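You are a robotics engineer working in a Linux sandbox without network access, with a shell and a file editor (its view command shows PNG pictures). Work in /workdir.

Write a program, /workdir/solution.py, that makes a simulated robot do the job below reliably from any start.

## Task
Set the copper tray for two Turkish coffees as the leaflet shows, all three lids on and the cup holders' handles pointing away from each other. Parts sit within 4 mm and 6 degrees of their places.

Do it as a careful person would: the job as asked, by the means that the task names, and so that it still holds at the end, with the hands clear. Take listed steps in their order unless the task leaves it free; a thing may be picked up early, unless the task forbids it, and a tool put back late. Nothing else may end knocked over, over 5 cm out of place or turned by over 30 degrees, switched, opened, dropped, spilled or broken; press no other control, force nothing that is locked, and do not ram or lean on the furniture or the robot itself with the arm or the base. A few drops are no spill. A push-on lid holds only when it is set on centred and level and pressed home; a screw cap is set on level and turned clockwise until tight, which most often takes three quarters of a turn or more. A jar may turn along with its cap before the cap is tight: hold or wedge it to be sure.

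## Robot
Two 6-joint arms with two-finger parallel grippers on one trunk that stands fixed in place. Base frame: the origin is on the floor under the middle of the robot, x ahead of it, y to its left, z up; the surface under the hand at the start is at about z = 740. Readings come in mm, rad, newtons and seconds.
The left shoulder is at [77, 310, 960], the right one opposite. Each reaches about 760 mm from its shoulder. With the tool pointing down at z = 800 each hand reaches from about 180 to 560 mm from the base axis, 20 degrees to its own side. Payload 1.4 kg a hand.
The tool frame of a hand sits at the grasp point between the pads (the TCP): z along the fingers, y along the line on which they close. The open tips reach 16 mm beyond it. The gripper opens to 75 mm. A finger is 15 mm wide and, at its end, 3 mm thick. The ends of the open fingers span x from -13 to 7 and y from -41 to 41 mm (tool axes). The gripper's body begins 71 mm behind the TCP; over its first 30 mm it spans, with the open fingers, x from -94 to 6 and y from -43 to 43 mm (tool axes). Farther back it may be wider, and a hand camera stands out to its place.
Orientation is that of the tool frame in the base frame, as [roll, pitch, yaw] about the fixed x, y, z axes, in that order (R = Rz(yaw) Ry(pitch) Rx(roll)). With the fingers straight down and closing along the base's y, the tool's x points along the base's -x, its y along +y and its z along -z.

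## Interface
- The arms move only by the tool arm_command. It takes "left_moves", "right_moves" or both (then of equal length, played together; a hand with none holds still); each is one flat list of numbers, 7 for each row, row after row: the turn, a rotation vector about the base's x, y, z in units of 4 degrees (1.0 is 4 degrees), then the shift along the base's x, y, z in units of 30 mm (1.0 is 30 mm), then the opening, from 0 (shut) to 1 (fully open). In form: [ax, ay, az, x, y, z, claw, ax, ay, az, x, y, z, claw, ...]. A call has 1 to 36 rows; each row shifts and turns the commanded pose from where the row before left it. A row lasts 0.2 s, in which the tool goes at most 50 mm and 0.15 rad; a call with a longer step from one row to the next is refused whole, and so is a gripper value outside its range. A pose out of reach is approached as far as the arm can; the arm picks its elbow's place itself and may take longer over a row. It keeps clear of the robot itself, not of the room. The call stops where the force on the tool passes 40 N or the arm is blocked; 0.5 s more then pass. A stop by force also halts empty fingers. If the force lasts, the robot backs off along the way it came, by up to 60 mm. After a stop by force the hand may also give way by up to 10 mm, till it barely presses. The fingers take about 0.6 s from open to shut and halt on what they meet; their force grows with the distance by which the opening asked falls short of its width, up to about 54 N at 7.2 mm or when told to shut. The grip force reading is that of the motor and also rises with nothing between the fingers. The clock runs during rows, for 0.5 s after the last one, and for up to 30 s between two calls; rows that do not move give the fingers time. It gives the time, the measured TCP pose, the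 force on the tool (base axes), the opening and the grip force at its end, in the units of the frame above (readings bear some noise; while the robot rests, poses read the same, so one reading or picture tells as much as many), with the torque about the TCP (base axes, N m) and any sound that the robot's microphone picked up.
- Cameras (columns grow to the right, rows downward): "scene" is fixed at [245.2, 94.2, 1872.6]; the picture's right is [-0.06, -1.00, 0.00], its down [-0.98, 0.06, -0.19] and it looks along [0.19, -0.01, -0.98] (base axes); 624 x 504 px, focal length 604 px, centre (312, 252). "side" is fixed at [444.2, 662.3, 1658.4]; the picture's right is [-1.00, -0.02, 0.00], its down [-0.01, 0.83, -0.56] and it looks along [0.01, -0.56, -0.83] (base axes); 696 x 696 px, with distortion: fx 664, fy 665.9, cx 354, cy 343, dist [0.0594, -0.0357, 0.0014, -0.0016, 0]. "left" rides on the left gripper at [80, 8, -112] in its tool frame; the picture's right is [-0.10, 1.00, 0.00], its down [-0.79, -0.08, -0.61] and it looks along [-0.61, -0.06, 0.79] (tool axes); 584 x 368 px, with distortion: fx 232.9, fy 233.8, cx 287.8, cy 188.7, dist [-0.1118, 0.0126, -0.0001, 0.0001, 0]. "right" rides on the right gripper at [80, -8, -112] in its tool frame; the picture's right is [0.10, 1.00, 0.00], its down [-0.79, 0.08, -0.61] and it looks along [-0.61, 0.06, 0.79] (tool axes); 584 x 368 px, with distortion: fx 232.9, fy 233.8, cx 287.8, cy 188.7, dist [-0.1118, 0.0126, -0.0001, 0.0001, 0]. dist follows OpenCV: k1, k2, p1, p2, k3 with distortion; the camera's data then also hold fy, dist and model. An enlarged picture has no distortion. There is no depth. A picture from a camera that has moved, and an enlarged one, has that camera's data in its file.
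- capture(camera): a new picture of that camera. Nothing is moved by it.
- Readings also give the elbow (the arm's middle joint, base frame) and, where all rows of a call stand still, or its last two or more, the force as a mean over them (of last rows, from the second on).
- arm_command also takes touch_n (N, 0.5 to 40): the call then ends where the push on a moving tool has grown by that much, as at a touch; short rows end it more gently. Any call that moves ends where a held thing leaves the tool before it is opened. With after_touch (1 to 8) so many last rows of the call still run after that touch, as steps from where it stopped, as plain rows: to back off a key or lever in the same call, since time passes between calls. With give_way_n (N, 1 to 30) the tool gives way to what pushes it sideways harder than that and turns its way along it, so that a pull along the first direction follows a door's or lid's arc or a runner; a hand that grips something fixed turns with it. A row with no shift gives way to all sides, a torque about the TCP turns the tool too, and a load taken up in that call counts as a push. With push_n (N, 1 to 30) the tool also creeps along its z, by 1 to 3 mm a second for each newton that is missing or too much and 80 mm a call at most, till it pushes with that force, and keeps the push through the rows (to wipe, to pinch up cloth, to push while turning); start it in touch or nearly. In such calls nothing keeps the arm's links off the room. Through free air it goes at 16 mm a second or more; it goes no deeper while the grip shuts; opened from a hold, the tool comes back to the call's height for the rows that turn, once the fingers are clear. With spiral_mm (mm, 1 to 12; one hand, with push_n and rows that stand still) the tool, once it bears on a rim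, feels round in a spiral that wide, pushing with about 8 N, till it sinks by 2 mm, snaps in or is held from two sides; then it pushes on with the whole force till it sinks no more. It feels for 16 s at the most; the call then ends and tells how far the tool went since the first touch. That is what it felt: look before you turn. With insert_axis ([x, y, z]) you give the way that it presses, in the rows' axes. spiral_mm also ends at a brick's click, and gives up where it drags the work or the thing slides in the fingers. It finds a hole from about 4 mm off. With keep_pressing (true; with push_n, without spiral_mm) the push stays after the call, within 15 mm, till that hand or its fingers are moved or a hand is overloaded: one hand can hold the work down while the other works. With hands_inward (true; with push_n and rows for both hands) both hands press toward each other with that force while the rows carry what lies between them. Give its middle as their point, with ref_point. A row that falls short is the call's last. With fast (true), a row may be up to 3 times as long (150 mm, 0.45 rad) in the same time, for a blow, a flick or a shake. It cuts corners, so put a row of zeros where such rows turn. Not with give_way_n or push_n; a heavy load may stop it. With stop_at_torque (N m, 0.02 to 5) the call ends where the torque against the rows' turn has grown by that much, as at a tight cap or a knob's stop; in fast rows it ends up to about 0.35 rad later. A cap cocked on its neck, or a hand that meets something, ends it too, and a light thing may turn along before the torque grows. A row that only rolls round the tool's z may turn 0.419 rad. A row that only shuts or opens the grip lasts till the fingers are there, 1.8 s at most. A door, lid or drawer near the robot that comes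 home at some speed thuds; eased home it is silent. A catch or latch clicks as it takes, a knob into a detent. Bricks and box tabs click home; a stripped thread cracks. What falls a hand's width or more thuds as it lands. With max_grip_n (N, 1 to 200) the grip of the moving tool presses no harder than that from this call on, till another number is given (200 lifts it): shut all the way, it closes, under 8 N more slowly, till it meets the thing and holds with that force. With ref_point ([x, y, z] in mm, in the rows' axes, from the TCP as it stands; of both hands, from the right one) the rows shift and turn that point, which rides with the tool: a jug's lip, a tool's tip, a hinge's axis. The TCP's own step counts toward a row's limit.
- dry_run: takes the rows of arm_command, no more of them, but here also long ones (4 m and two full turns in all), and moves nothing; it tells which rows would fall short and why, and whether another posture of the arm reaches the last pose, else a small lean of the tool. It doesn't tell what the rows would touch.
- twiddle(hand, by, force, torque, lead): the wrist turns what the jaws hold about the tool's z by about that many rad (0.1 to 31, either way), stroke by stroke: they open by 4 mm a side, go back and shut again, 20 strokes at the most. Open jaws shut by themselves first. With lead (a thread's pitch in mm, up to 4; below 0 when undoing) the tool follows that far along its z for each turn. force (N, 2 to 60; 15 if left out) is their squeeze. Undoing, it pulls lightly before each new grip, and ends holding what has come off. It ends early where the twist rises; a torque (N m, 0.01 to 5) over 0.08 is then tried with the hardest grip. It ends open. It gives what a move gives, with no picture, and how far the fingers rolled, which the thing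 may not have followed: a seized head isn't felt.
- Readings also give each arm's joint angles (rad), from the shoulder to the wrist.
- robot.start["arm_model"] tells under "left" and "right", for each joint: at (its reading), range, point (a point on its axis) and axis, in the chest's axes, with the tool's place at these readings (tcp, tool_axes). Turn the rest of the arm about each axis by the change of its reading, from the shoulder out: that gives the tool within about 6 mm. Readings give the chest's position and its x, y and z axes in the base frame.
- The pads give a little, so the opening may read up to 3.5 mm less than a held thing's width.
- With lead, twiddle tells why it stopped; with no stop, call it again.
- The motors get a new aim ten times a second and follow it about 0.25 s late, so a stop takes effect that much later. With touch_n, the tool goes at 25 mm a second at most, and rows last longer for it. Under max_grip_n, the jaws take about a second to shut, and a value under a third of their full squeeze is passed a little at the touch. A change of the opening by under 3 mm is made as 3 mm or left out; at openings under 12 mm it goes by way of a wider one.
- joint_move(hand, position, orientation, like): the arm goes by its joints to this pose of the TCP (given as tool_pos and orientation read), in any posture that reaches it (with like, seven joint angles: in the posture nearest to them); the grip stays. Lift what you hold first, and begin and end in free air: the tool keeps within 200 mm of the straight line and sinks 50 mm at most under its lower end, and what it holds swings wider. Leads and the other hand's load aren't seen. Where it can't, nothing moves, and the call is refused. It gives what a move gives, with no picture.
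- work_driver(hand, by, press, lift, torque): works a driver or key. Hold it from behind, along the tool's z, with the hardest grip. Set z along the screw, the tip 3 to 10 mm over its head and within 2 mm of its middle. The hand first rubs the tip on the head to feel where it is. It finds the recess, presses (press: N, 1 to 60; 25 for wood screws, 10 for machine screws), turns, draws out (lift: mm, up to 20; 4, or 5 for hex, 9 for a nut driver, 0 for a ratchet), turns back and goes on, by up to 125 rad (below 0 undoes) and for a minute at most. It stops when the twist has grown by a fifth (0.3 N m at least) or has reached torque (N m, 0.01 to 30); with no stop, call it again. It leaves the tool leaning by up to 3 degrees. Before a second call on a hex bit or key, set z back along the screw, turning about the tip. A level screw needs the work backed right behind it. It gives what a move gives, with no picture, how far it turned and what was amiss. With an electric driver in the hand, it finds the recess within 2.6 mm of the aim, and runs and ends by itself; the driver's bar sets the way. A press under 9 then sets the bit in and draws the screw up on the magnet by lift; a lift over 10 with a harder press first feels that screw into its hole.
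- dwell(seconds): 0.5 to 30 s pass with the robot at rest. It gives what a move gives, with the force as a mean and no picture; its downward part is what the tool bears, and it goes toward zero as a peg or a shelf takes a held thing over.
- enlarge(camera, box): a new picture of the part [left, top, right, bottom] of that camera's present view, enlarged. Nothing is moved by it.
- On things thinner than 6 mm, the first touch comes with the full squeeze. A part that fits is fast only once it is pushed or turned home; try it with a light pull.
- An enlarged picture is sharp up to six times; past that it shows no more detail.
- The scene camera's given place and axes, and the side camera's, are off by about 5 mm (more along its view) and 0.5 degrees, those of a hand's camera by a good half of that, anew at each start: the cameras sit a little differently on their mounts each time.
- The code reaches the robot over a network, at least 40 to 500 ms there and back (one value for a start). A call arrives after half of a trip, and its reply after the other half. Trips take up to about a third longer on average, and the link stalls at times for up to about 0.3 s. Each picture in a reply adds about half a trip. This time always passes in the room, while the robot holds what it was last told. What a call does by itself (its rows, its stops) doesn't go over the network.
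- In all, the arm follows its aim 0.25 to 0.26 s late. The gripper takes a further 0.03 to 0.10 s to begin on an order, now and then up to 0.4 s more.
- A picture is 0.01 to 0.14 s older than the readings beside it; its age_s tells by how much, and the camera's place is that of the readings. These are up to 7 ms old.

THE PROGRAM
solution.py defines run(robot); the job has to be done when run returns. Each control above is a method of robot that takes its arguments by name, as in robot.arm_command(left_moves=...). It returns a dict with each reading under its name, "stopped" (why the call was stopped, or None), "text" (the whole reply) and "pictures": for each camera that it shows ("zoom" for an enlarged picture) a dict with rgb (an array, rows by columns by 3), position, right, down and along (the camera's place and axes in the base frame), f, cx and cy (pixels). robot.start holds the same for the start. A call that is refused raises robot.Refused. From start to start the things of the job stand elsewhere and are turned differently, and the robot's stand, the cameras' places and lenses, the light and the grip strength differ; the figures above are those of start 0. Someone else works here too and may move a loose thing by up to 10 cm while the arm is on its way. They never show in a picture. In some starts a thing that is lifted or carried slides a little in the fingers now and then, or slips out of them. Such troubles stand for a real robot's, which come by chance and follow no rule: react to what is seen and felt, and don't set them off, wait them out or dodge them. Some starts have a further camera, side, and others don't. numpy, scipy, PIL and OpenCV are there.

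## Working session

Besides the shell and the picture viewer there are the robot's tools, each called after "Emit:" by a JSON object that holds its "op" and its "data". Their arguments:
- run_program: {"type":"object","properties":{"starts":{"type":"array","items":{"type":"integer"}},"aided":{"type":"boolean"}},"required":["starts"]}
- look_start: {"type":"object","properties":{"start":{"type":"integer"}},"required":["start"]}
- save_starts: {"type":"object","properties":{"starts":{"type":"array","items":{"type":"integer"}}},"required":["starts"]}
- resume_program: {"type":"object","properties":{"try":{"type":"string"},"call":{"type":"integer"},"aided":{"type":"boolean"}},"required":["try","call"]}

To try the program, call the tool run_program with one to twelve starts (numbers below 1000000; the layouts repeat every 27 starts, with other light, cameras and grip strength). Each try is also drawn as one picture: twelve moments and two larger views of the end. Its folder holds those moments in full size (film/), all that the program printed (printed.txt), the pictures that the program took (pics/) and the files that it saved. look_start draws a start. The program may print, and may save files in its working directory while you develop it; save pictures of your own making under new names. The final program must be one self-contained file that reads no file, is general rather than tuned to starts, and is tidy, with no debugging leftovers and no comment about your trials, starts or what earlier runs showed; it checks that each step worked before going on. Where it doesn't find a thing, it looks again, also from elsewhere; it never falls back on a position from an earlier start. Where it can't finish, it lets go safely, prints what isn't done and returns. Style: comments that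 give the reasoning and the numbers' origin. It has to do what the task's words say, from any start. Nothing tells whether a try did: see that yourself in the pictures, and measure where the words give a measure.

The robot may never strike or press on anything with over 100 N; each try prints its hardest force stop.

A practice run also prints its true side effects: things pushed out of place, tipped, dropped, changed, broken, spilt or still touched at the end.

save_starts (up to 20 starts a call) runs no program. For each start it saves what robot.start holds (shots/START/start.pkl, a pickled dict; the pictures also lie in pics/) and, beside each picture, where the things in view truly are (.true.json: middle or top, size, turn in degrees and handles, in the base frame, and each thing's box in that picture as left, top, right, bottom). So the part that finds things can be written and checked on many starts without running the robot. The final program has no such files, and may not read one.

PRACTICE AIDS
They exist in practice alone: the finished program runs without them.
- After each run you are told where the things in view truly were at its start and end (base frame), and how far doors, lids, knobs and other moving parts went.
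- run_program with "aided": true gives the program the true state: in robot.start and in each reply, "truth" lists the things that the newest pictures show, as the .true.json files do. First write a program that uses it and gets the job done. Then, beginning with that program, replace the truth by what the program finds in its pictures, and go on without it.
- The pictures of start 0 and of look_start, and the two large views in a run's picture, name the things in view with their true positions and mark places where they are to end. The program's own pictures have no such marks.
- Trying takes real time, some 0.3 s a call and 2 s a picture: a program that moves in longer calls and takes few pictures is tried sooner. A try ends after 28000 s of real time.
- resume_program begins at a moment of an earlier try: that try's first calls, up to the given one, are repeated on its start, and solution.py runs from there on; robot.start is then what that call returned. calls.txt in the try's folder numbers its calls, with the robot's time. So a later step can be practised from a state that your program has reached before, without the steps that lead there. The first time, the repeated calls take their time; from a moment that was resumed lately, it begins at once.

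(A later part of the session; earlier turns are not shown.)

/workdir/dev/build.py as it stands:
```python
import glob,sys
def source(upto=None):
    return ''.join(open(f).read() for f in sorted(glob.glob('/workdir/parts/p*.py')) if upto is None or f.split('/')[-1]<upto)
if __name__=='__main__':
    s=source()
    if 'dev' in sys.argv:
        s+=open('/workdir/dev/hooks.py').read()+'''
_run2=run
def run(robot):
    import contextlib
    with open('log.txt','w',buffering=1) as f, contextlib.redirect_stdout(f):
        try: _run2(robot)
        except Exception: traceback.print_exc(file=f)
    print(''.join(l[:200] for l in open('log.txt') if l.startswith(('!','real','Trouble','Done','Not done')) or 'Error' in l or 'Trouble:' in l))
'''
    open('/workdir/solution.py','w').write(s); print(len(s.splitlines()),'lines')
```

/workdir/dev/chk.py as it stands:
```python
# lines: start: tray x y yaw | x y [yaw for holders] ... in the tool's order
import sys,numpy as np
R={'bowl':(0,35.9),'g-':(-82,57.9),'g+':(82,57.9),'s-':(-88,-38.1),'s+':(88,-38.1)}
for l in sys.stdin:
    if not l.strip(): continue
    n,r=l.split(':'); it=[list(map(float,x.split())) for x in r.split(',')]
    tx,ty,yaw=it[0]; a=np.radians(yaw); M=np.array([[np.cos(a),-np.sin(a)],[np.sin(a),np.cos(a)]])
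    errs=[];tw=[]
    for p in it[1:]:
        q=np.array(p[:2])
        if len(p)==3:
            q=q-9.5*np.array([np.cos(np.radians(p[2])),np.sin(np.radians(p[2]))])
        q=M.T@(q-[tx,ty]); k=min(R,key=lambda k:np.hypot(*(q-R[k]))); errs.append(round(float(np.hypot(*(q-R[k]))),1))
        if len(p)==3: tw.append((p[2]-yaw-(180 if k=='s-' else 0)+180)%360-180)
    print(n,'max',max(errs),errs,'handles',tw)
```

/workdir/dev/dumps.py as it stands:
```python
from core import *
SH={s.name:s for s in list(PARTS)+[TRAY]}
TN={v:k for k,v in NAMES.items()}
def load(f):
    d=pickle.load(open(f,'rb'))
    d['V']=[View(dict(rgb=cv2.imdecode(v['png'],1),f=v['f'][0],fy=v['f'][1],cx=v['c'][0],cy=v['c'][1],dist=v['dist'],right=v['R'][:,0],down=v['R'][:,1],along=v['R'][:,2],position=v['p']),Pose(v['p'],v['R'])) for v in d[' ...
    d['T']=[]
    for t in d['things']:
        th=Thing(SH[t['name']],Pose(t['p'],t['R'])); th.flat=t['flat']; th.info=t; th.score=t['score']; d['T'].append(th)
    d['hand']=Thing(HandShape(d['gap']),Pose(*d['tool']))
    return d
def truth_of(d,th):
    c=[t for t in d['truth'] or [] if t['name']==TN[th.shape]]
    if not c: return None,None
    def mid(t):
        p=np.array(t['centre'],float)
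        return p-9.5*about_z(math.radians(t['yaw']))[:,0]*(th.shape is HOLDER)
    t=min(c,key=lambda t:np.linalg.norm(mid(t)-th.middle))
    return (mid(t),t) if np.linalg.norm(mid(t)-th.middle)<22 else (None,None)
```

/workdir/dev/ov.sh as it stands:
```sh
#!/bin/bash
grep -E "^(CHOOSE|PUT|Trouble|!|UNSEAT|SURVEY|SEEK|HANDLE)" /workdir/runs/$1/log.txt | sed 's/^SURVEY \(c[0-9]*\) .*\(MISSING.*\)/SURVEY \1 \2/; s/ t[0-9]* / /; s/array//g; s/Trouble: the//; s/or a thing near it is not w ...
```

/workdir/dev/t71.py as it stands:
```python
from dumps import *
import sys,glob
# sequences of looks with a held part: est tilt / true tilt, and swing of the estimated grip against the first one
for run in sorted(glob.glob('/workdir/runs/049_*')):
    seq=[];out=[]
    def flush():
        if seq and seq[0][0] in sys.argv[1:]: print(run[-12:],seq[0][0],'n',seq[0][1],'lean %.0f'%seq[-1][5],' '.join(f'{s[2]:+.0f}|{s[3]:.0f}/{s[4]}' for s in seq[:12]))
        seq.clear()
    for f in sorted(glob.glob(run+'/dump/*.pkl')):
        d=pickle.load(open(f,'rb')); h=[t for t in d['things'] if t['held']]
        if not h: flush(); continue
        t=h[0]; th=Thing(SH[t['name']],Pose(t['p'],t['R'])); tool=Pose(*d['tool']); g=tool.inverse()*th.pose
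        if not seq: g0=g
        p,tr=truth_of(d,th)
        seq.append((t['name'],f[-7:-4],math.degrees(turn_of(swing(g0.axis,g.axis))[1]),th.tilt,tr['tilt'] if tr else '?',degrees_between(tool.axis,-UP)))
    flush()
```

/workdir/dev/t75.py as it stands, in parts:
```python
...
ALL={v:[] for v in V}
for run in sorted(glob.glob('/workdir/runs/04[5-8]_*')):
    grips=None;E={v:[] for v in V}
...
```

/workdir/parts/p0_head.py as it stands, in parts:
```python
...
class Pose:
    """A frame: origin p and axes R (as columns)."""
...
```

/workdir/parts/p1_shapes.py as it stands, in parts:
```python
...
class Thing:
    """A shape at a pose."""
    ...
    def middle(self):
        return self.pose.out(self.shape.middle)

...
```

Emit:
{"op": "run_program", "data": {"starts": [104,111,114,115,116,117,118], "aided": true}}

```text
start 104: the program ran to its end; ended at 1034 s after 671 calls; force stops 0; side effects: none; picture: runs/049_start104/film.png
truly, at the start (base frame, mm): copper coffee tray middle [505.0, 65.0, 747.0], turned -90.0 degrees; metal saucer middle [410.0, 309.0, 756.0], turned -171.0 degrees; cup holder middle [412.0, 449.0, 769.0], turned 121.0 degrees; porcelain cup middle [535.0, 269.0, 770.0], turned 21.0 degrees; small cup lid middle [542.0, 408.0, 770.0], turned 2.0 degrees; small water glass middle [617.0, 423.0, 784.0], turned -84.0 degrees; metal saucer middle [457.0, -180.0, 756.0], turned -90.0 degrees; cup holder middle [285.0, -148.0, 761.0], turned 76.0 degrees; porcelain cup middle [656.0, -35.0, 762.0], turned -2.0 degrees; small cup lid middle [527.0, -296.0, 770.0], turned -2.0 degrees; small water glass middle [678.0, -387.0, 760.0], turned -4.0 degrees; footed sweet bowl middle [628.0, 318.0, 770.0], turned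 -84.0 degrees; large sweet lid middle [637.0, -203.0, 776.0], turned -143.0 degrees; cup board middle [525.0, 357.0, 744.0], turned -84.0 degrees; sweets board middle [545.0, -225.0, 744.0], turned -90.0 degrees; teal t-shirt middle [666.0, 611.0, 771.0], its own corners (two of the hem, then the upper outer ends) [[700.0, 583.0, 742.0], [642.0, 594.0, 741.0], [580.0, 579.0, 741.0], [714.0, 648.0, 741.0]], the middle of its top edge [609.0, 626.0, 762.0], 20% lying open
truly, at the end (base frame, mm): copper coffee tray middle [505.0, 65.0, 747.0], turned -90.0 degrees; metal saucer middle [467.0, -24.0, 752.0], turned 153.0 degrees; cup holder middle [468.0, 163.0, 769.0], turned 90.0 degrees; porcelain cup middle [467.0, 153.0, 784.0], turned 150.0 degrees; small cup lid middle [467.0, 154.0, 823.0], turned -22.0 degrees; small water glass middle [564.0, 146.0, 780.0], turned 167.0 degrees; metal saucer middle [468.0, 154.0, 752.0], turned -64.0 degrees; cup holder middle [467.0, -32.0, 769.0], turned -92.0 degrees; porcelain cup middle [467.0, -23.0, 784.0], turned -59.0 degrees; small cup lid middle [467.0, -24.0, 823.0], turned 34.0 degrees; small water glass middle [563.0, -18.0, 780.0], turned -164.0 degrees; footed sweet bowl middle [540.0, 64.0, 766.0], turned -144.0 degrees; large sweet lid middle [540.0, 64.0, 810.0], turned 177.0 degrees
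Done: the tray is set.
real time 1575.4020397663116

start 111: the program ran to its end; ended at 1078 s after 738 calls; force stops 0; side effects: none; picture: runs/049_start111/film.png
truly, at the start (base frame, mm): copper coffee tray middle [520.0, 67.0, 747.0], turned -90.0 degrees; metal saucer middle [420.0, 291.0, 756.0], turned -94.0 degrees; cup holder middle [400.0, 426.0, 769.0], turned -134.0 degrees; porcelain cup middle [523.0, 309.0, 770.0], turned -92.0 degrees; small cup lid middle [530.0, 390.0, 770.0], turned -98.0 degrees; small water glass middle [616.0, 438.0, 784.0], turned -63.0 degrees; metal saucer middle [394.0, -190.0, 754.0], turned 72.0 degrees; cup holder middle [404.0, -333.0, 769.0], turned -112.0 degrees; porcelain cup middle [518.0, -199.0, 770.0], turned 171.0 degrees; small cup lid middle [590.0, -314.0, 770.0], turned 104.0 degrees; small water glass middle [666.0, -266.0, 784.0], turned -164.0 degrees; footed sweet bowl middle [616.0, 311.0, 770.0], turned -92.0 degrees; large sweet lid middle [639.0, -145.0, 776.0], turned -149.0 degrees; cup board middle [520.0, 364.0, 744.0], turned -92.0 degrees; sweets board middle [545.0, -225.0, 744.0], turned -90.0 degrees
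truly, at the end (base frame, mm): copper coffee tray middle [520.0, 67.0, 747.0], turned -90.0 degrees; metal saucer middle [483.0, 156.0, 752.0], turned -92.0 degrees; cup holder middle [482.0, 165.0, 769.0], turned 89.0 degrees; porcelain cup middle [482.0, 155.0, 784.0], turned 78.0 degrees; small cup lid middle [482.0, 154.0, 823.0], turned 63.0 degrees; small water glass middle [579.0, 149.0, 780.0], turned -118.0 degrees; metal saucer middle [483.0, -20.0, 752.0], turned 125.0 degrees; cup holder middle [483.0, -30.0, 769.0], turned -89.0 degrees; porcelain cup middle [483.0, -22.0, 784.0], turned -115.0 degrees; small cup lid middle [483.0, -21.0, 823.0], turned 138.0 degrees; small water glass middle [578.0, -15.0, 780.0], turned 162.0 degrees; footed sweet bowl middle [556.0, 67.0, 766.0], turned -156.0 degrees; large sweet lid middle [555.0, 67.0, 810.0], turned -159.0 degrees
Trouble: the saucer does not sit well
Done: the tray is set.
real time 1683.8125429153442

start 114: the program ran to its end; ended at 939 s after 700 calls; force stops 0; side effects: none; picture: runs/049_start114/film.png
truly, at the start (base frame, mm): copper coffee tray middle [505.0, 65.0, 747.0], turned -90.0 degrees; metal saucer middle [432.0, 282.0, 756.0], turned 89.0 degrees; cup holder middle [312.0, 413.0, 761.0], turned 33.0 degrees; porcelain cup middle [530.0, 264.0, 770.0], turned 41.0 degrees; small cup lid middle [512.0, 462.0, 770.0], turned -69.0 degrees; small water glass middle [621.0, 390.0, 784.0], turned 146.0 degrees; metal saucer middle [382.0, -151.0, 753.0], turned -5.0 degrees; cup holder middle [396.0, -281.0, 769.0], turned 86.0 degrees; porcelain cup middle [545.0, -163.0, 770.0], turned -91.0 degrees; small cup lid middle [542.0, -299.0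, 770.0], turned 113.0 degrees; small water glass middle [668.0, -323.0, 784.0], turned -153.0 degrees; footed sweet bowl middle [643.0, 305.0, 770.0], turned -90.0 degrees; large sweet lid middle [631.0, -194.0, 776.0], turned -117.0 degrees; cup board middle [545.0, 355.0, 744.0], turned -90.0 degrees; sweets board middle [539.0, -218.0, 744.0], turned -91.0 degrees
truly, at the end (base frame, mm): copper coffee tray middle [505.0, 65.0, 747.0], turned -90.0 degrees; metal saucer middle [467.0, 153.0, 752.0], turned 116.0 degrees; cup holder middle [466.0, 163.0, 769.0], turned 90.0 degrees; porcelain cup middle [466.0, 153.0, 784.0], turned -149.0 degrees; small cup lid middle [467.0, 154.0, 823.0], turned 60.0 degrees; small water glass middle [563.0, 147.0, 780.0], turned 21.0 degrees; metal saucer middle [468.0, -23.0, 752.0], turned 54.0 degrees; cup holder middle [468.0, -32.0, 769.0], turned -91.0 degrees; porcelain cup middle [467.0, -23.0, 784.0], turned -66.0 degrees; small cup lid middle [467.0, -23.0, 823.0], turned 3.0 degrees; small water glass middle [563.0, -16.0, 780.0], turned 172.0 degrees; footed sweet bowl middle [541.0, 67.0, 766.0], turned -180.0 degrees; large sweet lid middle [542.0, 67.0, 810.0], turned -147.0 degrees
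Done: the tray is set.
real time 1433.6186101436615

start 115: the program ran to its end; ended at 940 s after 621 calls; force stops 0; side effects: none; picture: runs/049_start115/film.png
truly, at the start (base frame, mm): copper coffee tray middle [489.0, -32.0, 747.0], turned 93.0 degrees; metal saucer middle [431.0, 216.0, 756.0], turned -84.0 degrees; cup holder middle [394.0, 329.0, 769.0], turned 179.0 degrees; porcelain cup middle [638.0, 348.0, 770.0], turned -35.0 degrees; small cup lid middle [553.0, 282.0, 770.0], turned 95.0 degrees; small water glass middle [520.0, 358.0, 784.0], turned -6.0 degrees; metal saucer middle [435.0, -311.0, 756.0], turned 72.0 degrees; cup holder middle [416.0, -437.0, 769.0], turned -71.0 degrees; porcelain cup middle [546.0, -275.0, 770.0], turned -93.0 degrees; small cup lid middle [540.0, -384.0, 770.0], turned -93.0 degrees; small water glass middle [616.0, -423.0, 784.0], turned 33.0 degrees; footed sweet bowl middle [649.0, 223.0, 770.0], turned 125.0 degrees; large sweet lid middle [630.0, -261.0, 776.0], turned 131.0 degrees; sweets board middle [538.0, -329.0, 744.0], turned -93.0 degrees; cup board middle [545.0, 255.0, 744.0], turned -90.0 degrees; teal t-shirt middle [666.0, 511.0, 771.0], its own corners (two of the hem, then the upper outer ends) [[700.0, 483.0, 742.0], [642.0, 494.0, 741.0], [580.0, 479.0, 741.0], [714.0, 548.0, 741.0]], the middle of its top edge [609.0, 526.0, 762.0], 20% lying open
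truly, at the end (base frame, mm): copper coffee tray middle [489.0, -32.0, 747.0], turned 93.0 degrees; metal saucer middle [531.0, -118.0, 752.0], turned -160.0 degrees; cup holder middle [523.0, 68.0, 769.0], turned 93.0 degrees; porcelain cup middle [522.0, 59.0, 784.0], turned -131.0 degrees; small cup lid middle [523.0, 59.0, 823.0], turned -69.0 degrees; small water glass middle [425.0, 47.0, 780.0], turned 108.0 degrees; metal saucer middle [523.0, 60.0, 752.0], turned 145.0 degrees; cup holder middle [532.0, -126.0, 769.0], turned -86.0 degrees; porcelain cup middle [532.0, -117.0, 784.0], turned 69.0 degrees; small cup lid middle [533.0, -118.0, 823.0], turned -75.0 degrees; small water glass middle [436.0, -116.0, 780.0], turned -19.0 degrees; footed sweet bowl middle [452.0, -34.0, 766.0], turned 14.0 degrees; large sweet lid middle [453.0, -34.0, 810.0], turned -135.0 degrees
Done: the tray is set.
real time 1422.6011035442352

start 116: the program ran to its end; ended at 981 s after 631 calls; force stops 0; side effects: none; picture: runs/049_start116/film.png
truly, at the start (base frame, mm): copper coffee tray middle [505.0, 65.0, 747.0], turned -90.0 degrees; metal saucer middle [453.0, 295.0, 756.0], turned -90.0 degrees; cup holder middle [348.0, 479.0, 761.0], turned 104.0 degrees; porcelain cup middle [546.0, 285.0, 770.0], turned -90.0 degrees; small cup lid middle [568.0, 395.0, 770.0], turned -170.0 degrees; small water glass middle [469.0, 444.0, 784.0], turned 103.0 degrees; metal saucer middle [388.0, -150.0, 753.0], turned 180.0 degrees; cup holder middle [388.0, -341.0, 761.0], turned -10.0 degrees; porcelain cup middle [550.0, -170.0, 770.0], turned -90.0 degrees; small cup lid middle [511.0, -278.0, 770.0], turned -27.0 degrees;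 small water glass middle [681.0, -299.0, 784.0], turned -134.0 degrees; footed sweet bowl middle [627.0, 306.0, 770.0], turned -21.0 degrees; large sweet lid middle [626.0, -133.0, 776.0], turned -170.0 degrees; sweets board middle [545.0, -225.0, 744.0], turned -90.0 degrees; cup board middle [541.0, 340.0, 744.0], turned -90.0 degrees
truly, at the end (base frame, mm): copper coffee tray middle [505.0, 65.0, 747.0], turned -90.0 degrees; metal saucer middle [468.0, -24.0, 752.0], turned -68.0 degrees; cup holder middle [466.0, 162.0, 769.0], turned 90.0 degrees; porcelain cup middle [466.0, 153.0, 784.0], turned 40.0 degrees; small cup lid middle [466.0, 153.0, 823.0], turned -54.0 degrees; small water glass middle [562.0, 147.0, 780.0], turned 93.0 degrees; metal saucer middle [466.0, 153.0, 752.0], turned 119.0 degrees; cup holder middle [468.0, -32.0, 769.0], turned -90.0 degrees; porcelain cup middle [468.0, -23.0, 784.0], turned -75.0 degrees; small cup lid middle [467.0, -23.0, 823.0], turned 2.0 degrees; small water glass middle [563.0, -17.0, 780.0], turned -143.0 degrees; footed sweet bowl middle [540.0, 66.0, 766.0], turned -109.0 degrees; large sweet lid middle [539.0, 65.0, 810.0], turned -136.0 degrees
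Done: the tray is set.
real time 1517.622831106186

start 117: the program ran to its end; ended at 1140 s after 827 calls; force stops 0; side effects: none; picture: runs/049_start117/film.png
truly, at the start (base frame, mm): copper coffee tray middle [501.0, 87.0, 747.0], turned 4.0 degrees; metal saucer middle [409.0, 300.0, 756.0], turned -150.0 degrees; cup holder middle [339.0, 451.0, 761.0], turned 175.0 degrees; porcelain cup middle [566.0, 266.0, 770.0], turned 142.0 degrees; small cup lid middle [551.0, 377.0, 770.0], turned 82.0 degrees; small water glass middle [655.0, 385.0, 784.0], turned 150.0 degrees; metal saucer middle [328.0, -169.0, 748.0], turned 29.0 degrees; cup holder middle [396.0, -300.0, 769.0], turned -40.0 degrees; porcelain cup middle [550.0, -170.0, 770.0], turned -90.0 degrees; small cup lid middle [611.0, -287.0, 770.0], turned 85.0 degrees; small water glass middle [748.0, -314.0, 761.0], turned -90.0 degrees; footed sweet bowl middle [643.0, 305.0, 770.0], turned -90.0 degrees; large sweet lid middle [654.0, -91.0, 772.0], turned -6.0 degrees; cup board middle [545.0, 355.0, 744.0], turned -90.0 degrees
truly, at the end (base frame, mm): copper coffee tray middle [501.0, 87.0, 747.0], turned 4.0 degrees; metal saucer middle [417.0, 44.0, 752.0], turned 120.0 degrees; cup holder middle [407.0, 44.0, 769.0], turned -178.0 degrees; porcelain cup middle [591.0, 55.0, 784.0], turned -170.0 degrees; small cup lid middle [591.0, 55.0, 823.0], turned -16.0 degrees; small water glass middle [416.0, 141.0, 780.0], turned 54.0 degrees; metal saucer middle [590.0, 56.0, 752.0], turned 121.0 degrees; cup holder middle [599.0, 56.0, 769.0], turned 2.0 degrees; porcelain cup middle [416.0, 43.0, 784.0], turned -61.0 degrees; small cup lid middle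 [416.0, 44.0, 823.0], turned 88.0 degrees; small water glass middle [579.0, 150.0, 780.0], turned -109.0 degrees; footed sweet bowl middle [498.0, 123.0, 766.0], turned 125.0 degrees; large sweet lid middle [498.0, 123.0, 810.0], turned -76.0 degrees
! REPLAN bowl
Trouble: the bowl lid or a thing near it is not where it was
Done: the tray is set.
real time 1799.6581544876099

start 118: the program ran to its end; ended at 1245 s after 880 calls; force stops 0; side effects: none; picture: runs/049_start118/film.png
truly, at the start (base frame, mm): copper coffee tray middle [505.0, 65.0, 747.0], turned -90.0 degrees; metal saucer middle [453.0, 301.0, 756.0], turned -87.0 degrees; cup holder middle [444.0, 428.0, 769.0], turned -138.0 degrees; porcelain cup middle [565.0, 279.0, 770.0], turned -87.0 degrees; small cup lid middle [564.0, 454.0, 770.0], turned -77.0 degrees; small water glass middle [639.0, 463.0, 784.0], turned 171.0 degrees; metal saucer middle [423.0, -209.0, 756.0], turned -5.0 degrees; cup holder middle [418.0, -299.0, 769.0], turned -178.0 degrees; porcelain cup middle [549.0, -145.0, 770.0], turned -70.0 degrees; small cup lid middle [529.0, -246.0, 770.0], turned -15.0 degrees; small water glass middle [650.0, -245.0, 784.0], turned -85.0 degrees; footed sweet bowl middle [599.0, 366.0, 770.0], turned 29.0 degrees; large sweet lid middle [639.0, -134.0, 776.0], turned -5.0 degrees; cup board middle [538.0, 352.0, 744.0], turned -87.0 degrees
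truly, at the end (base frame, mm): copper coffee tray middle [505.0, 65.0, 747.0], turned -90.0 degrees; metal saucer middle [467.0, 154.0, 752.0], turned -51.0 degrees; cup holder middle [468.0, 163.0, 769.0], turned 89.0 degrees; porcelain cup middle [468.0, 154.0, 784.0], turned 12.0 degrees; small cup lid middle [468.0, 153.0, 823.0], turned 159.0 degrees; small water glass middle [564.0, 147.0, 780.0], turned 90.0 degrees; metal saucer middle [468.0, -24.0, 752.0], turned 14.0 degrees; cup holder middle [468.0, -33.0, 769.0], turned -90.0 degrees; porcelain cup middle [467.0, -23.0, 784.0], turned -61.0 degrees; small cup lid middle [467.0, -23.0, 823.0], turned 159.0 degrees; small water glass middle [562.0, -17.0, 780.0], turned -61.0 degrees; footed sweet bowl middle [540.0, 65.0, 766.0], turned -57.0 degrees; large sweet lid middle [539.0, 64.0, 810.0], turned 39.0 degrees
Trouble: the saucer or a thing near it is not where it was
Trouble: the cup lid does not sit well
Done: the tray is set.
real time 1946.7847673892975
```

```bash
cd /workdir && python dev/chk.py <<'E'
104: 505 65 -90, 467 -24, 468 163 90, 467 153, 467 154, 564 146, 468 154, 467 -32 -92, 467 -23, 467 -24, 563 -18, 540 64, 540 64
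111: 520 67 -90, 483 156, 482 165 89, 482 155, 482 154, 579 149, 483 -20, 483 -30 -89, 483 -22, 483 -21, 578 -15, 556 67, 555 67
114: 505 65 -90, 467 153, 466 163 90, 466 153, 467 154, 563 147, 468 -23, 468 -32 -91, 467 -23, 467 -23, 563 -16, 541 67, 542 67
115: 489 -32 93, 531 -118, 523 68 93, 522 59, 523 59, 425 47, 523 60, 532 -126 -86, 532 -117, 533 -118, 436 -116, 452 -34, 453 -34
116: 505 65 -90, 468 -24, 466 162 90, 466 153, 466 153, 562 147, 466 153, 468 -32 -90, 468 -23, 467 -23, 563 -17, 540 66, 539 65
117: 501 87 4, 417 44, 407 44 -178, 591 55, 591 55, 416 141, 590 56, 599 56 2, 416 43, 416 44, 579 150, 498 123, 498 123
118: 505 65 -90, 467 154, 468 163 89, 468 154, 468 153, 564 147, 468 -24, 468 -33 -90, 467 -23, 467 -23, 562 -17, 540 65, 539 64
E
cd dev; sed -i 's/04\[5-8\]_/049_/' t71.py; python t71.py 'bowl lid' | cut -c1-150; cd ..; grep -H UNSEAT runs/049*/log.txt
for s in 111 118; do grep -B26 -E '^Trouble.*sit well' runs/049_start$s/log.txt | grep -E '^      =|trim|fingers|Trouble|UNSEAT|PUT|CHOOSE' | cut -c1-165 | sed 's/ tray \[.*view/ view/'; done
```

```text
104 max 1.5 [1.0, 1.2, 0.1, 1.0, 1.5, 1.5, 0.7, 0.1, 1.0, 1.0, 1.3, 1.3] handles [0.0, -2.0]
111 max 1.5 [1.5, 0.5, 0.1, 1.0, 1.1, 1.5, 1.1, 1.5, 1.1, 0.1, 0.1, 0.9] handles [-1.0, 1.0]
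114 max 2.3 [0.1, 1.0, 0.9, 1.0, 0.1, 1.1, 1.4, 0.1, 0.1, 1.0, 2.0, 2.3] handles [0.0, -1.0]
115 max 2.2 [0.7, 1.2, 1.2, 1.3, 1.9, 2.2, 1.4, 1.0, 1.4, 1.1, 1.2, 0.2] handles [0.0, 1.0]
116 max 1.9 [1.5, 1.0, 0.9, 0.9, 0.9, 0.9, 1.2, 1.1, 0.1, 0.1, 1.3, 1.9] handles [0.0, 0.0]
117 max 2.1 [1.6, 1.6, 0.5, 0.5, 2.1, 1.7, 2.0, 0.2, 1.2, 0.5, 0.5, 0.5] handles [-2.0, -2.0]
118 max 2.1 [1.0, 1.1, 1.5, 1.1, 1.1, 1.5, 1.2, 0.1, 0.1, 0.9, 0.9, 2.1] handles [-1.0, 0.0]
049_start104 bowl lid n 018 lean 38 +0|0/0 +0|1/1 +0|0/1 +0|0/1 +0|0/1 +0|0/0
049_start111 bowl lid n 020 lean 37 +0|3/1 -0|1/1 +0|1/2 +0|0/0 +0|1/0
049_start114 bowl lid n 020 lean 39 +0|0/1 +0|1/2 +0|1/1 +0|1/6 +0|1/6 +1|1/6 +1|0/6 +1|1/9 +1|0/8 +1|1/10 +1|0/10 +1|0/10
049_start114 bowl lid n 039 lean 30 +0|12/12 -0|0/0 -0|0/0 -0|0/0 -0|0/0 -0|0/0 -1|0/1
049_start115 bowl lid n 020 lean 30 +0|1/0 -0|1/0 -0|0/0 -0|0/0
049_start116 bowl lid n 019 lean 38 +0|0/1 -0|0/1 +0|0/1 +0|0/1 +0|0/1 +0|0/1 +0|0/1 +1|0/1
049_start117 bowl lid n 020 lean 38 +0|1/2 -0|1/2 -0|1/1 -0|1/1 -0|1/1 -0|0/1 -0|1/1 -0|1/0 -0|0/1 -1|0/1 -1|1/1
049_start118 bowl lid n 019 lean 37 +0|1/1 +0|1/0 +0|0/1 +0|0/1 +0|0/1 +0|0/1 +0|0/1
runs/049_start114/log.txt:UNSEAT bowl lid bowl 0.86/162 aside 1.3 twist 0.0 tilt 11.1
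runs/049_start117/log.txt:UNSEAT holder saucer+ 0.87/170 aside 4.4 twist 2.2 tilt 0.0
runs/049_start118/log.txt:UNSEAT cup saucer- 0.62/100 aside 5.2 twist 0.0 tilt 0.0
   trim [-0.5 -0.5 -0.1] -> [ 0.4 -0.5 -0.3] 1
   fingers 0 gap 2.5
      = saucer est[-0.1 -1.6 53.7] T15.5 true[ 1.  -2.9 54. ] T16 view [-0.4  0.8 -0.5]
      = saucer est[ 1.9 -2.8 23.5] T15.5 true[ 2.  -1.9 23. ] T16 view [-0.4  0.8 -0.5]
   trim [ 2.5  1.  -5.6] -> [-0.5  1.3 -5. ] 4
      = saucer est[ 3.7 -1.  22.7] T16.0 true[ 4.   0.1 22. ] T16 view [-0.4  0.8 -0.5]
   trim [ 0.7  2.9 -4.9] -> [ 0.1  1.9 -5.4] 4
      = saucer est[ 2.2 -0.5 23.8] T15.7 true[ 2.   1.1 23. ] T16 view [-0.4  0.8 -0.5]
      = saucer est[ 0.   1.1 18.9] T15.1 true[ 0.   3.1 18. ] T15 view [-0.4  0.8 -0.4]
   trim [-0.3  2.8 -1. ] -> [ 0.1  1.1 -1.6] 4
      = saucer est[-1.3  1.1 19.9] T15.6 true[-2.   3.1 19. ] T16 view [-0.4  0.8 -0.5]
   fingers 18.0 gap 18.5
      = saucer est[-0.3  0.9 13.5] T3.7 true[ 0.   2.1 13. ] T3 view [-0.4  0.8 -0.4]
      = saucer est[-0.2  1.6 13.3] T3.7 true[ 0.   2.1 13. ] T3 view [-0.4  0.8 -0.5]
Trouble: the saucer does not sit well
   trim [ 0.1  1.5 -5.1] -> [-0.4  0.2 -4.4] 1
      = holder est[ 0.3 -0.2 29.2] T0.0 true[-0.5  0.9 29. ] T0 ; cup lid est[ 2.5 -0.5 87.8] T0.4 true[ 4.  -0.9 95. ] T4 ; saucer est[-0.6 -0.3 11.7] T0.0 true[-1.
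      = holder est[ 0.4 -0.3 29.2] T0.0 true[-0.5  0.9 29. ] T0 ; cup lid est[ 3.   1.4 82.1] T0.9 true[ 4.   0.1 89. ] T4 ; saucer est[-0.6 -0.4 11.7] T0.0 true[-1.
      = holder est[ 0.3 -0.4 29.2] T0.0 true[-0.5  0.9 29. ] T0 ; cup lid est[ 0.5 -1.6 87.4] T0.9 true[ 2.  -1.9 94. ] T4 ; saucer est[-0.7 -0.4 11.7] T0.0 true[-1.
   trim [-2.1  0.5 -8.1] -> [ 0.  -0.2 -8.6] 3
      = holder est[ 0.4 -0.3 29.2] T0.0 true[-0.5  0.9 29. ] T0 ; cup lid est[ 2.4 -1.  92.1] T0.2 true[  4.   -1.9 100. ] T4 ; saucer est[-0.7 -0.3 11.7] T0.0 true[
      = holder est[ 0.4 -0.1 29.2] T0.0 true[-0.5  0.9 29. ] T0 ; cup lid est[ 2.5 -1.8 80.7] T0.3 true[ 4.  -2.9 89. ] T4 ; saucer est[-0.7 -0.2 11.7] T0.0 true[-1.
   trim [  1.9   2.5 -58. ] -> [ -0.2   0.9 -58.5] 1
      = holder est[ 0.6 -1.8 29.2] T0.0 true[-0.5  0.9 29. ] T0 ; cup lid est[ 1.2  0.3 81. ] T0.4 true[ 3.  -0.9 89. ] T4 ; saucer est[-0.7 -0.3 11.7] T0.0 true[-1.
   trim [ -0.4   1.1 -58.3] -> [  0.8   0.6 -57.8] 4
      = holder est[ 1.  -2.6 29.2] T0.0 true[-0.5  0.9 29. ] T0 ; cup lid est[-0.1 -1.2 80.7] T0.5 true[ 2.  -1.9 89. ] T4 ; saucer est[-0.7 -0.2 11.7] T0.0 true[-1.
   trim [  1.3  -0.4 -58. ] -> [ -0.9  -0.5 -57.9] 4
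      = holder est[ 0.7 -0.9 29.2] T0.0 true[-0.5  0.9 29. ] T0 ; cup lid est[ 0.7  1.2 80.9] T0.6 true[ 3.   0.1 89. ] T4 ; saucer est[-0.7 -0.1 11.7] T0.0 true[-1.
   fingers 25.799999999999997 gap 26.0
      = cup est[ 2.  -1.  44.4] T0.0 true[ 0.   1.1 44. ] T0 ; cup lid est[-2.1  2.1 81.6] T2.0 true[ 0.   1.1 86. ] T11 ; saucer est[-0.8 -0.1 11.7] T0.0 true[-1.  
      = cup lid est[-1.8  2.2 83.6] T0.0 true[ 0.   1.1 86. ] T11 view [-0.2  0.1 -1. ]
Trouble: the cup lid does not sit well
```

```bash
cd /workdir && bash dev/ov.sh 049_start118 'cup \[' 30 150; n=$(grep -n 'Trouble: the cup lid does not' runs/049_start118/log.txt | cut -d: -f1); head -$n runs/049_start118/log.txt | tac | awk '{print} /^CHOOSE/{exit}' | tac | grep -v '^      =' | head -14 | cut -c1-230;  head -$n runs/049_start118/log.txt | tac | awk '{print} /^CHOOSE/{exit}' | tac | grep  '^      =' | head -4 | grep -o 'cup lid est[^;]*'
```

```text
CHOOSE c633 t1379 cup lid [566.5 461.1 767.1] left cost 0.3 lean 14 saucer- None
   L130 c639 eye [0.3 0.5 0.2] [ 0. -0. -0.] | cup lid[-1.5 -2.8 -1. ][ 0.8 -1.5  0. ] | cup lid:0.71/81
   L131 c642 eye [ 0.6 -0.3  1.1] [ 0. -0. -0.] | cup lid[-0.8  0.4 -1.6][-1.6  0.8 -0. ] | cup lid:0.78/86
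   L132 c645 eye [0.2 0.3 0.4] [ 0. -0.  0.] | cup lid[-0.2 -0.3 -0.4][-0.7  0.6 -0. ] | cup lid:0.69/78
   trim [ 0.5 -0.5 -2.5] -> [ 1.1  1.1 -3.5] 4
   trim [ 0.2 -0.7 -2.8] -> [-0.8  0.2 -5.1] 2
   trim [-0.4 -0.5 -2.6] -> [ 0.4  0.2 -3. ] 1
   trim [-0.4 -0.7 -2.2] -> [ 0.5  0.6 -2.3] 4
   fingers 0 gap 10.8
   L133 c663 eye [0. 0. 0.] [0. 0. 0.] | cup lid[ 0.   1.8 -3.6][-1.7  0.5 -0. ] | cup lid:0.71/57
   L134 c667 eye [-0.2  0.6  0. ] [ 0.4 -0.5  0.1] | cup[-0.8 -0.7 -0. ][ 0. -0. -0.] cup lid[ 0.  -0.1 -0.8][-0.5 -1.2  0. ] | tray:0.61/166 saucer:0.36/23 bowl lid:0.75/107 cup:0.40/24 glass:0.49/89 glass:0.55/155 bowl:0.50/61 h
   L135 c670 eye [0.5 0.  1. ] [ 0.1 -0.1  0. ] | cup[-0.  0.  0.][-0. -0. -0.] cup lid[-0.1 -0.1  0.2][ 0.3 -0.6 -0.1] | tray:0.62/157 saucer:0.41/15 bowl lid:0.78/110 cup:0.13/17 glass:0.51/73 glass:0.56/155 bowl:0.49/64 holder:
   trim [-2.4  0.7 -4.2] -> [-0.5 -0.1 -5.1] 1
   L136 c673 eye [-0.2 -0.5 -0.2] [ 0. -0. -0.] | cup[0. 0. 0.][0. 0. 0.] cup lid[0.  0.1 0.1][-0.6  0.4  0. ] | tray:0.60/156 saucer:0.51/17 bowl lid:0.77/110 glass:0.53/76 glass:0.57/155 bowl:0.50/64 holder:0.01/4 saucer:0.70/78
cup lid est[  1.1   2.2 117. ] T1.9 true[  3.    1.1 124. ] T4 
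cup lid est[ 3.1  1.6 87.8] T0.6 true[ 5.   0.1 94. ] T4 
cup lid est[ 3.6 -0.6 88.7] T0.5 true[ 5.  -0.9 95. ] T5 
cup lid est[ 2.5 -0.5 87.8] T0.4 true[ 4.  -0.9 95. ] T4 awk: warning: escape sequence `\[' treated as plain `['
awk: cmd. line:1: (FILENAME=- FNR=1) fatal: invalid regexp: unbalanced [: /cup [/
```

```bash
cd /workdir/dev && cat > t76.py <<'E'
from dumps import *
import sys,glob
Z={'holder':769,'cup':784,'cup lid':823,'bowl':766,'bowl lid':810,'glass':780}
R={}
for run in sorted(glob.glob('/workdir/runs/04[5-9]_*')+glob.glob('/workdir/runs/05*')):
    if '046_start98' in run or '046_start208' in run: continue
    last=None
    for f in sorted(glob.glob(run+'/dump/*.pkl')):
        d=pickle.load(open(f,'rb')); h=[t for t in d['things'] if t['held']]
        if h:
            t=h[0]; th=Thing(SH[t['name']],Pose(t['p'],t['R'])); p,tr=truth_of(d,th)
            last=(t['name'],th.middle[2],p[2],f) if tr and t['name'] in Z and abs(th.middle[2]-Z[t['name']])<6 and np.linalg.norm(th.middle[:2]-d['things'][0]['p'][:2])<110 else None
        elif last:
            R.setdefault(last[0],[]).append((last[1]-Z[last[0]],last[2]-Z[last[0]],last[3])); last=None
for k,v in R.items():
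    a=np.array([x[:2] for x in v]); print(k,len(v),'est',np.percentile(a[:,0],[0,10,50,90,100]).round(1),'true',np.percentile(a[:,1],[0,10,50,90,100]))
    print('    ',[(round(float(x[0]),1),int(x[1]),x[2][14:26]) for x in v if x[1]>=3 or x[0]<-1.5])
E
python t76.py
```

```text
bowl 31 est [-1.3 -1.  -0.4  0.3  1.7] true [0. 0. 0. 1. 2.]
     []
bowl lid 37 est [-0.5 -0.3  0.7  3.6  5.8] true [0. 0. 1. 4. 6.]
     [(2.2, 4, '045_start96/'), (3.6, 4, '046_start99/'), (2.3, 3, '047_start104'), (5.3, 6, '047_start105'), (0.8, 3, '047_start106'), (2.9, 3, '048_start111'), (5.8, 6, '048_start113'), (3.5, 4, '049_start114'), (2.5, 3, '049_start114'), (4.0, 4, '049_start117')]
glass 62 est [-2.3 -0.5 -0.1  0.9  2.4] true [0. 0. 0. 1. 3.]
     [(2.2, 3, '047_start103'), (-2.3, 1, '049_start104')]
holder 66 est [-2.3 -0.5  0.4  1.4  3.7] true [0. 0. 0. 1. 4.]
     [(3.7, 4, '046_start207'), (-2.3, 0, '049_start118')]
cup 68 est [-1.1  0.1  0.9  2.7  4.9] true [0. 0. 1. 2. 5.]
     [(3.2, 3, '045_start97/'), (4.9, 5, '046_start207'), (4.9, 5, '047_start103'), (4.5, 4, '047_start208')]
cup lid 62 est [-2.1  0.1  1.3  2.6  3.6] true [0. 0. 1. 1. 6.]
     [(1.8, 3, '045_start208'), (2.4, 3, '048_start112'), (-2.1, 6, '049_start118')]
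```

```bash
cd /workdir && for s in 117 118; do grep -E -B14 -A8 '^UNSEAT' runs/049_start$s/log.txt | grep -E '^      =|UNSEAT|PUT|TOP|CHOOSE|sits' | cut -c1-200 | sed 's/ tray \[.*view/ view/'; echo; done; grep -E '^(CHOOSE|PUT|UNSEAT|Trouble)' runs/049_start118/log.txt | tail -22 | cut -c1-120
```

```text
      = saucer est[ 2.5 -0.8 11.7] T0.0 true[ 1.5 -0.2 12. ] T0 ; holder est[ 1.8 -0.9 29.6] T0.6 true[ 1.  -0.4 29. ] T1 view [ 0.9 -0.2 -0.4]
      = saucer est[ 2.4 -0.6 11.7] T0.0 true[ 1.5 -0.2 12. ] T0 ; holder est[ 0.4 -0.  29.7] T0.8 true[ 0.  -0.3 29. ] T1 view [ 0.9 -0.2 -0.4]
      = holder est[ 0.3 -0.4 29.6] T0.4 true[ 0.  -0.3 29. ] T0 ; saucer est[ 2.5 -1.2 11.7] T0.0 true[ 1.5 -0.2 12. ] T0 view [ 0.9 -0.2 -0.5]
      = holder est[ 0.9 -0.5 29.2] T0.0 true[ 0.  -0.3 29. ] T0 view [ 0.8 -0.2 -0.6]
PUT c546 holder ok [-1.6  0.6  0. ] tilt 0.0 score 0.75 yaw -2.6
   sits bowl lid bowl 0.91/137 aside 1.3 twist 0.0 tilt 0.0
   sits glass glass- 0.71/160 aside 1.0 twist 0.0 tilt 0.0
   sits glass glass+ 0.60/160 aside 1.4 twist 0.0 tilt 0.0
   sits holder saucer- 0.84/191 aside 2.2 twist 0.7 tilt 0.0
UNSEAT holder saucer+ 0.87/170 aside 4.4 twist 2.2 tilt 0.0
   sits saucer saucer+ 0.90/140 aside 0.8 twist 0.0 tilt 0.0
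   TOP bowl lid bowl est [-0.5 -0.5] true [-0.5  0.2] view [-0.   0.2 -1. ]
   TOP glass glass- est [1. 0.] true [0.9 0.9] view [-0.1  0.2 -1. ]
   TOP glass glass+ est [-1.2 -0.8] true [ 0.2 -0.5] view [ 0.   0.2 -1. ]
   TOP saucer saucer+ est [0.1 0.8] true [ 1.5 -0.2] view [ 0.   0.1 -1. ]
   TOP holder saucer- est [1.1 1.9] true [0.7 1.8] view [-0.1  0.1 -1. ]

      = holder est[ 1.  -2.6 29.2] T0.0 true[-0.5  0.9 29. ] T0 ; cup lid est[-0.1 -1.2 80.7] T0.5 true[ 2.  -1.9 89. ] T4 ; saucer est[-0.7 -0.2 11.7] T0.0 true[-1.   0.1 12. ] T0 ; cup est[ 2.9 -3.4
      = holder est[ 0.7 -0.9 29.2] T0.0 true[-0.5  0.9 29. ] T0 ; cup lid est[ 0.7  1.2 80.9] T0.6 true[ 3.   0.1 89. ] T4 ; saucer est[-0.7 -0.1 11.7] T0.0 true[-1.   0.1 12. ] T0 ; cup est[ 2.7 -1.7
      = cup est[ 2.  -1.  44.4] T0.0 true[ 0.   1.1 44. ] T0 ; cup lid est[-2.1  2.1 81.6] T2.0 true[ 0.   1.1 86. ] T11 ; saucer est[-0.8 -0.1 11.7] T0.0 true[-1.   0.1 12. ] T0 ; holder est[ 0.1 -0.
      = cup lid est[-1.8  2.2 83.6] T0.0 true[ 0.   1.1 86. ] T11 view [-0.2  0.1 -1. ]
   sits bowl lid bowl 0.85/164 aside 2.9 twist 0.0 tilt 0.0
   sits glass glass- 0.66/235 aside 0.8 twist 0.0 tilt 0.0
   sits glass glass+ 0.62/235 aside 1.6 twist 0.0 tilt 0.0
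UNSEAT cup saucer- 0.62/100 aside 5.2 twist 0.0 tilt 0.0
   sits holder saucer- 0.62/91 aside 1.3 twist 0.5 tilt 0.0
   sits cup lid saucer+ 0.91/137 aside 0.9 twist 0.0 tilt 0.0
   sits holder saucer+ 0.67/141 aside 1.6 twist 0.3 tilt 0.0
CHOOSE c738 t1657 cup lid [466.4 159.8 823.6] left cost 0.0 lean 1 None (array([340., 260., 740.]), array([0., 0., 1.]))
      = cup lid est[ 1.6 -0.2 83.6] T8.2 true[ 0.   1.1 86. ] T11 view [ 0.3 -0.3 -0.9]

Trouble: the saucer or a thing near it is not where it was
CHOOSE c314 t701 saucer [483.6 363.7 755.8] left cost 4.6 lean 54 saucer- None
PUT c359 saucer ok [1.3 2.2 0. ] tilt 0.0 score 0.57 yaw 0.0
CHOOSE c371 t818 holder [452.  440.6 769.5] left cost 0.0 lean 0 saucer- None
PUT c408 holder ok [ 0.5 -0.7  0. ] tilt 0.0 score 0.68 yaw 0.2
CHOOSE c408 t904 holder [ 418.2 -291.3  769.5] right cost 0.0 lean 0 saucer+ None
PUT c473 holder ok [-0.4 -0.7 -0. ] tilt 0.0 score 0.78 yaw -0.1
CHOOSE c488 t1077 cup [563.8 283.5 770.9] left cost 1.6 lean 7 saucer- None
PUT c523 cup ok [-0.5 -1.6  0. ] tilt 0.0 score 0.74 yaw 0.0
CHOOSE c523 t1149 cup [ 541.6 -139.5  770.9] right cost 1.6 lean 7 saucer+ None
PUT c583 cup ok [-0.6  0.6 -0. ] tilt 0.0 score 0.74 yaw 0.0
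CHOOSE c598 t1308 cup lid [ 520.5 -239.7  770.7] right cost 0.1 lean 7 saucer+ None
PUT c633 cup lid ok [-0.2  0.4 -0. ] tilt 0.0 score 0.85 yaw 0.0
CHOOSE c633 t1379 cup lid [566.5 461.1 767.1] left cost 0.3 lean 14 saucer- None
Trouble: the cup lid does not sit well
UNSEAT cup saucer- 0.62/100 aside 5.2 twist 0.0 tilt 0.0
CHOOSE c738 t1657 cup lid [466.4 159.8 823.6] left cost 0.0 lean 1 None (array([340., 260., 740.]), array([0., 0., 1.]))
PUT c771 cup lid relay [-0.9 -0.8 -0. ] tilt 0.0 score 0.66 yaw 0.0
CHOOSE c771 t1724 cup [461.4 156.2 784.4] left cost 1.9 lean 4 saucer- None
PUT c807 cup ok [ 1.2 -0.5  0. ] tilt 0.0 score 0.64 yaw 0.0
CHOOSE c820 t1807 cup lid [339.1 259.2 762.7] left cost 0.0 lean 0 saucer- None
PUT c867 cup lid ok [-1.1 -1.1  0. ] tilt 0.0 score 0.79 yaw 0.0
```

```bash
cd /workdir && cp -r parts parts_bak9 && python dev/build.py && cp solution.py final_v2.py && python -c "import solution" && awk 'length>120' solution.py | wc -l && grep -n -i -E 'truth|open\(|pickle|debug|TODO|start [0-9]|trial' solution.py; python -m pyflakes solution.py 2>&1 | head; cat parts/p3_kin.py
```

```text
2129 lines
0
python3.13: No module named pyflakes


# ------------------------------------------------------------------ the arms' geometry
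# Link lengths and ranges are those of robot.start["arm_model"].  The third of the seven
# joint readings is always zero and is left out.  side is +1 for the left arm, -1 for the right.

LOW = np.array([-2.583, -1.536, 0.035, -1.536, 0.035, -2.059])
HIGH = np.array([3.019, 2.059, 3.054, 1.536, 3.107, 2.059])
DOWN = np.diag([-1.0, 1.0, -1.0])                 # the tool's axes with the fingers straight down
FLANGE = np.array([-44.0, 0.0, -166.3])           # from the last wrist joint to the TCP
UPPER_ARM, FOREARM, WRIST = 264.0, np.array([245.0, 0.0, 60.0]), 74.0
STRAIGHT = math.atan2(FOREARM[2], FOREARM[0])     # the elbow's reading when the arm is stretched


def lean(azimuth, tilt):
    """Tool axes with the fingers tilted from straight down toward the azimuth."""
    return about_z(azimuth) @ turn([0, -tilt, 0]) @ DOWN


def shoulder(side):
    return np.array([60.0, 300.0 * side, 960.0])


def chain(q, side):
    """The tool's pose, and a point on each joint's axis with the axis's direction."""
    R = about_z(-side * q[0])
    points = [shoulder(side), shoulder(side) + 20 * R[:, 0]]
    axes = [-side * UP] + [R[:, 1]] * 3
    for angle, link in ((q[1], UPPER_ARM * UP), (q[2] - math.pi / 2, FOREARM), (q[3] - math.pi / 2, -WRIST * UP)):
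        R = R @ turn([0, angle, 0])
        points.append(points[-1] + R @ link)
    axes.append(side * R[:, 0])
    R = R @ turn([side * (q[4] - math.pi / 2), 0, 0]) @ about_z(side * q[5])
    return (Pose(points[-1] + R @ FLANGE, R @ DOWN),
            np.array(points + points[-1:]), np.array(axes + [side * R[:, 2]]))


def joints_for(p, R, side, offsets=np.zeros(6)):
    """Joint readings for tool poses (any leading dimensions), and their slack: how far the
    nearest joint is from its stop, in rad; below zero where the pose is out of reach."""
    F = R @ DOWN
    d = p - F @ FLANGE - shoulder(side)
    bearing = np.arctan2(d[..., 1], d[..., 0])
    c, s = np.cos(bearing)[..., None], np.sin(bearing)[..., None]
    ahead, across = c * F[..., 0, :] + s * F[..., 1, :], c * F[..., 1, :] - s * F[..., 0, :]
    pitch = np.arctan2(ahead[..., 2], F[..., 2, 2])
    x = np.hypot(d[..., 0], d[..., 1]) - 20 + WRIST * np.sin(pitch)
    z = d[..., 2] + WRIST * np.cos(pitch)
    fore = np.linalg.norm(FOREARM)
    cosine = (x * x + z * z - UPPER_ARM ** 2 - fore ** 2) / (2 * UPPER_ARM * fore)
    bend = np.arccos(np.clip(cosine, -1, 1))
    q1 = np.arctan2(x, z) - np.arctan2(fore * np.sin(bend), UPPER_ARM + fore * np.cos(bend))
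    q2 = bend + STRAIGHT
    q = np.stack([-side * bearing, q1, q2, pitch + math.pi - q1 - q2,
                  math.pi / 2 - side * np.arcsin(np.clip(across[..., 2], -1, 1)),
                  side * np.arctan2(across[..., 0], across[..., 1])], axis=-1) - offsets
    # The stretched elbow counts as a stop, too: 0.3 rad before it the wrist has 6 mm to go.
    stretch = np.where(cosine > 1, 1 - cosine, bend) - max(offsets[2], 0) - 0.3
    return q, np.minimum(np.minimum(q - LOW, HIGH - q).min(axis=-1), stretch)
```

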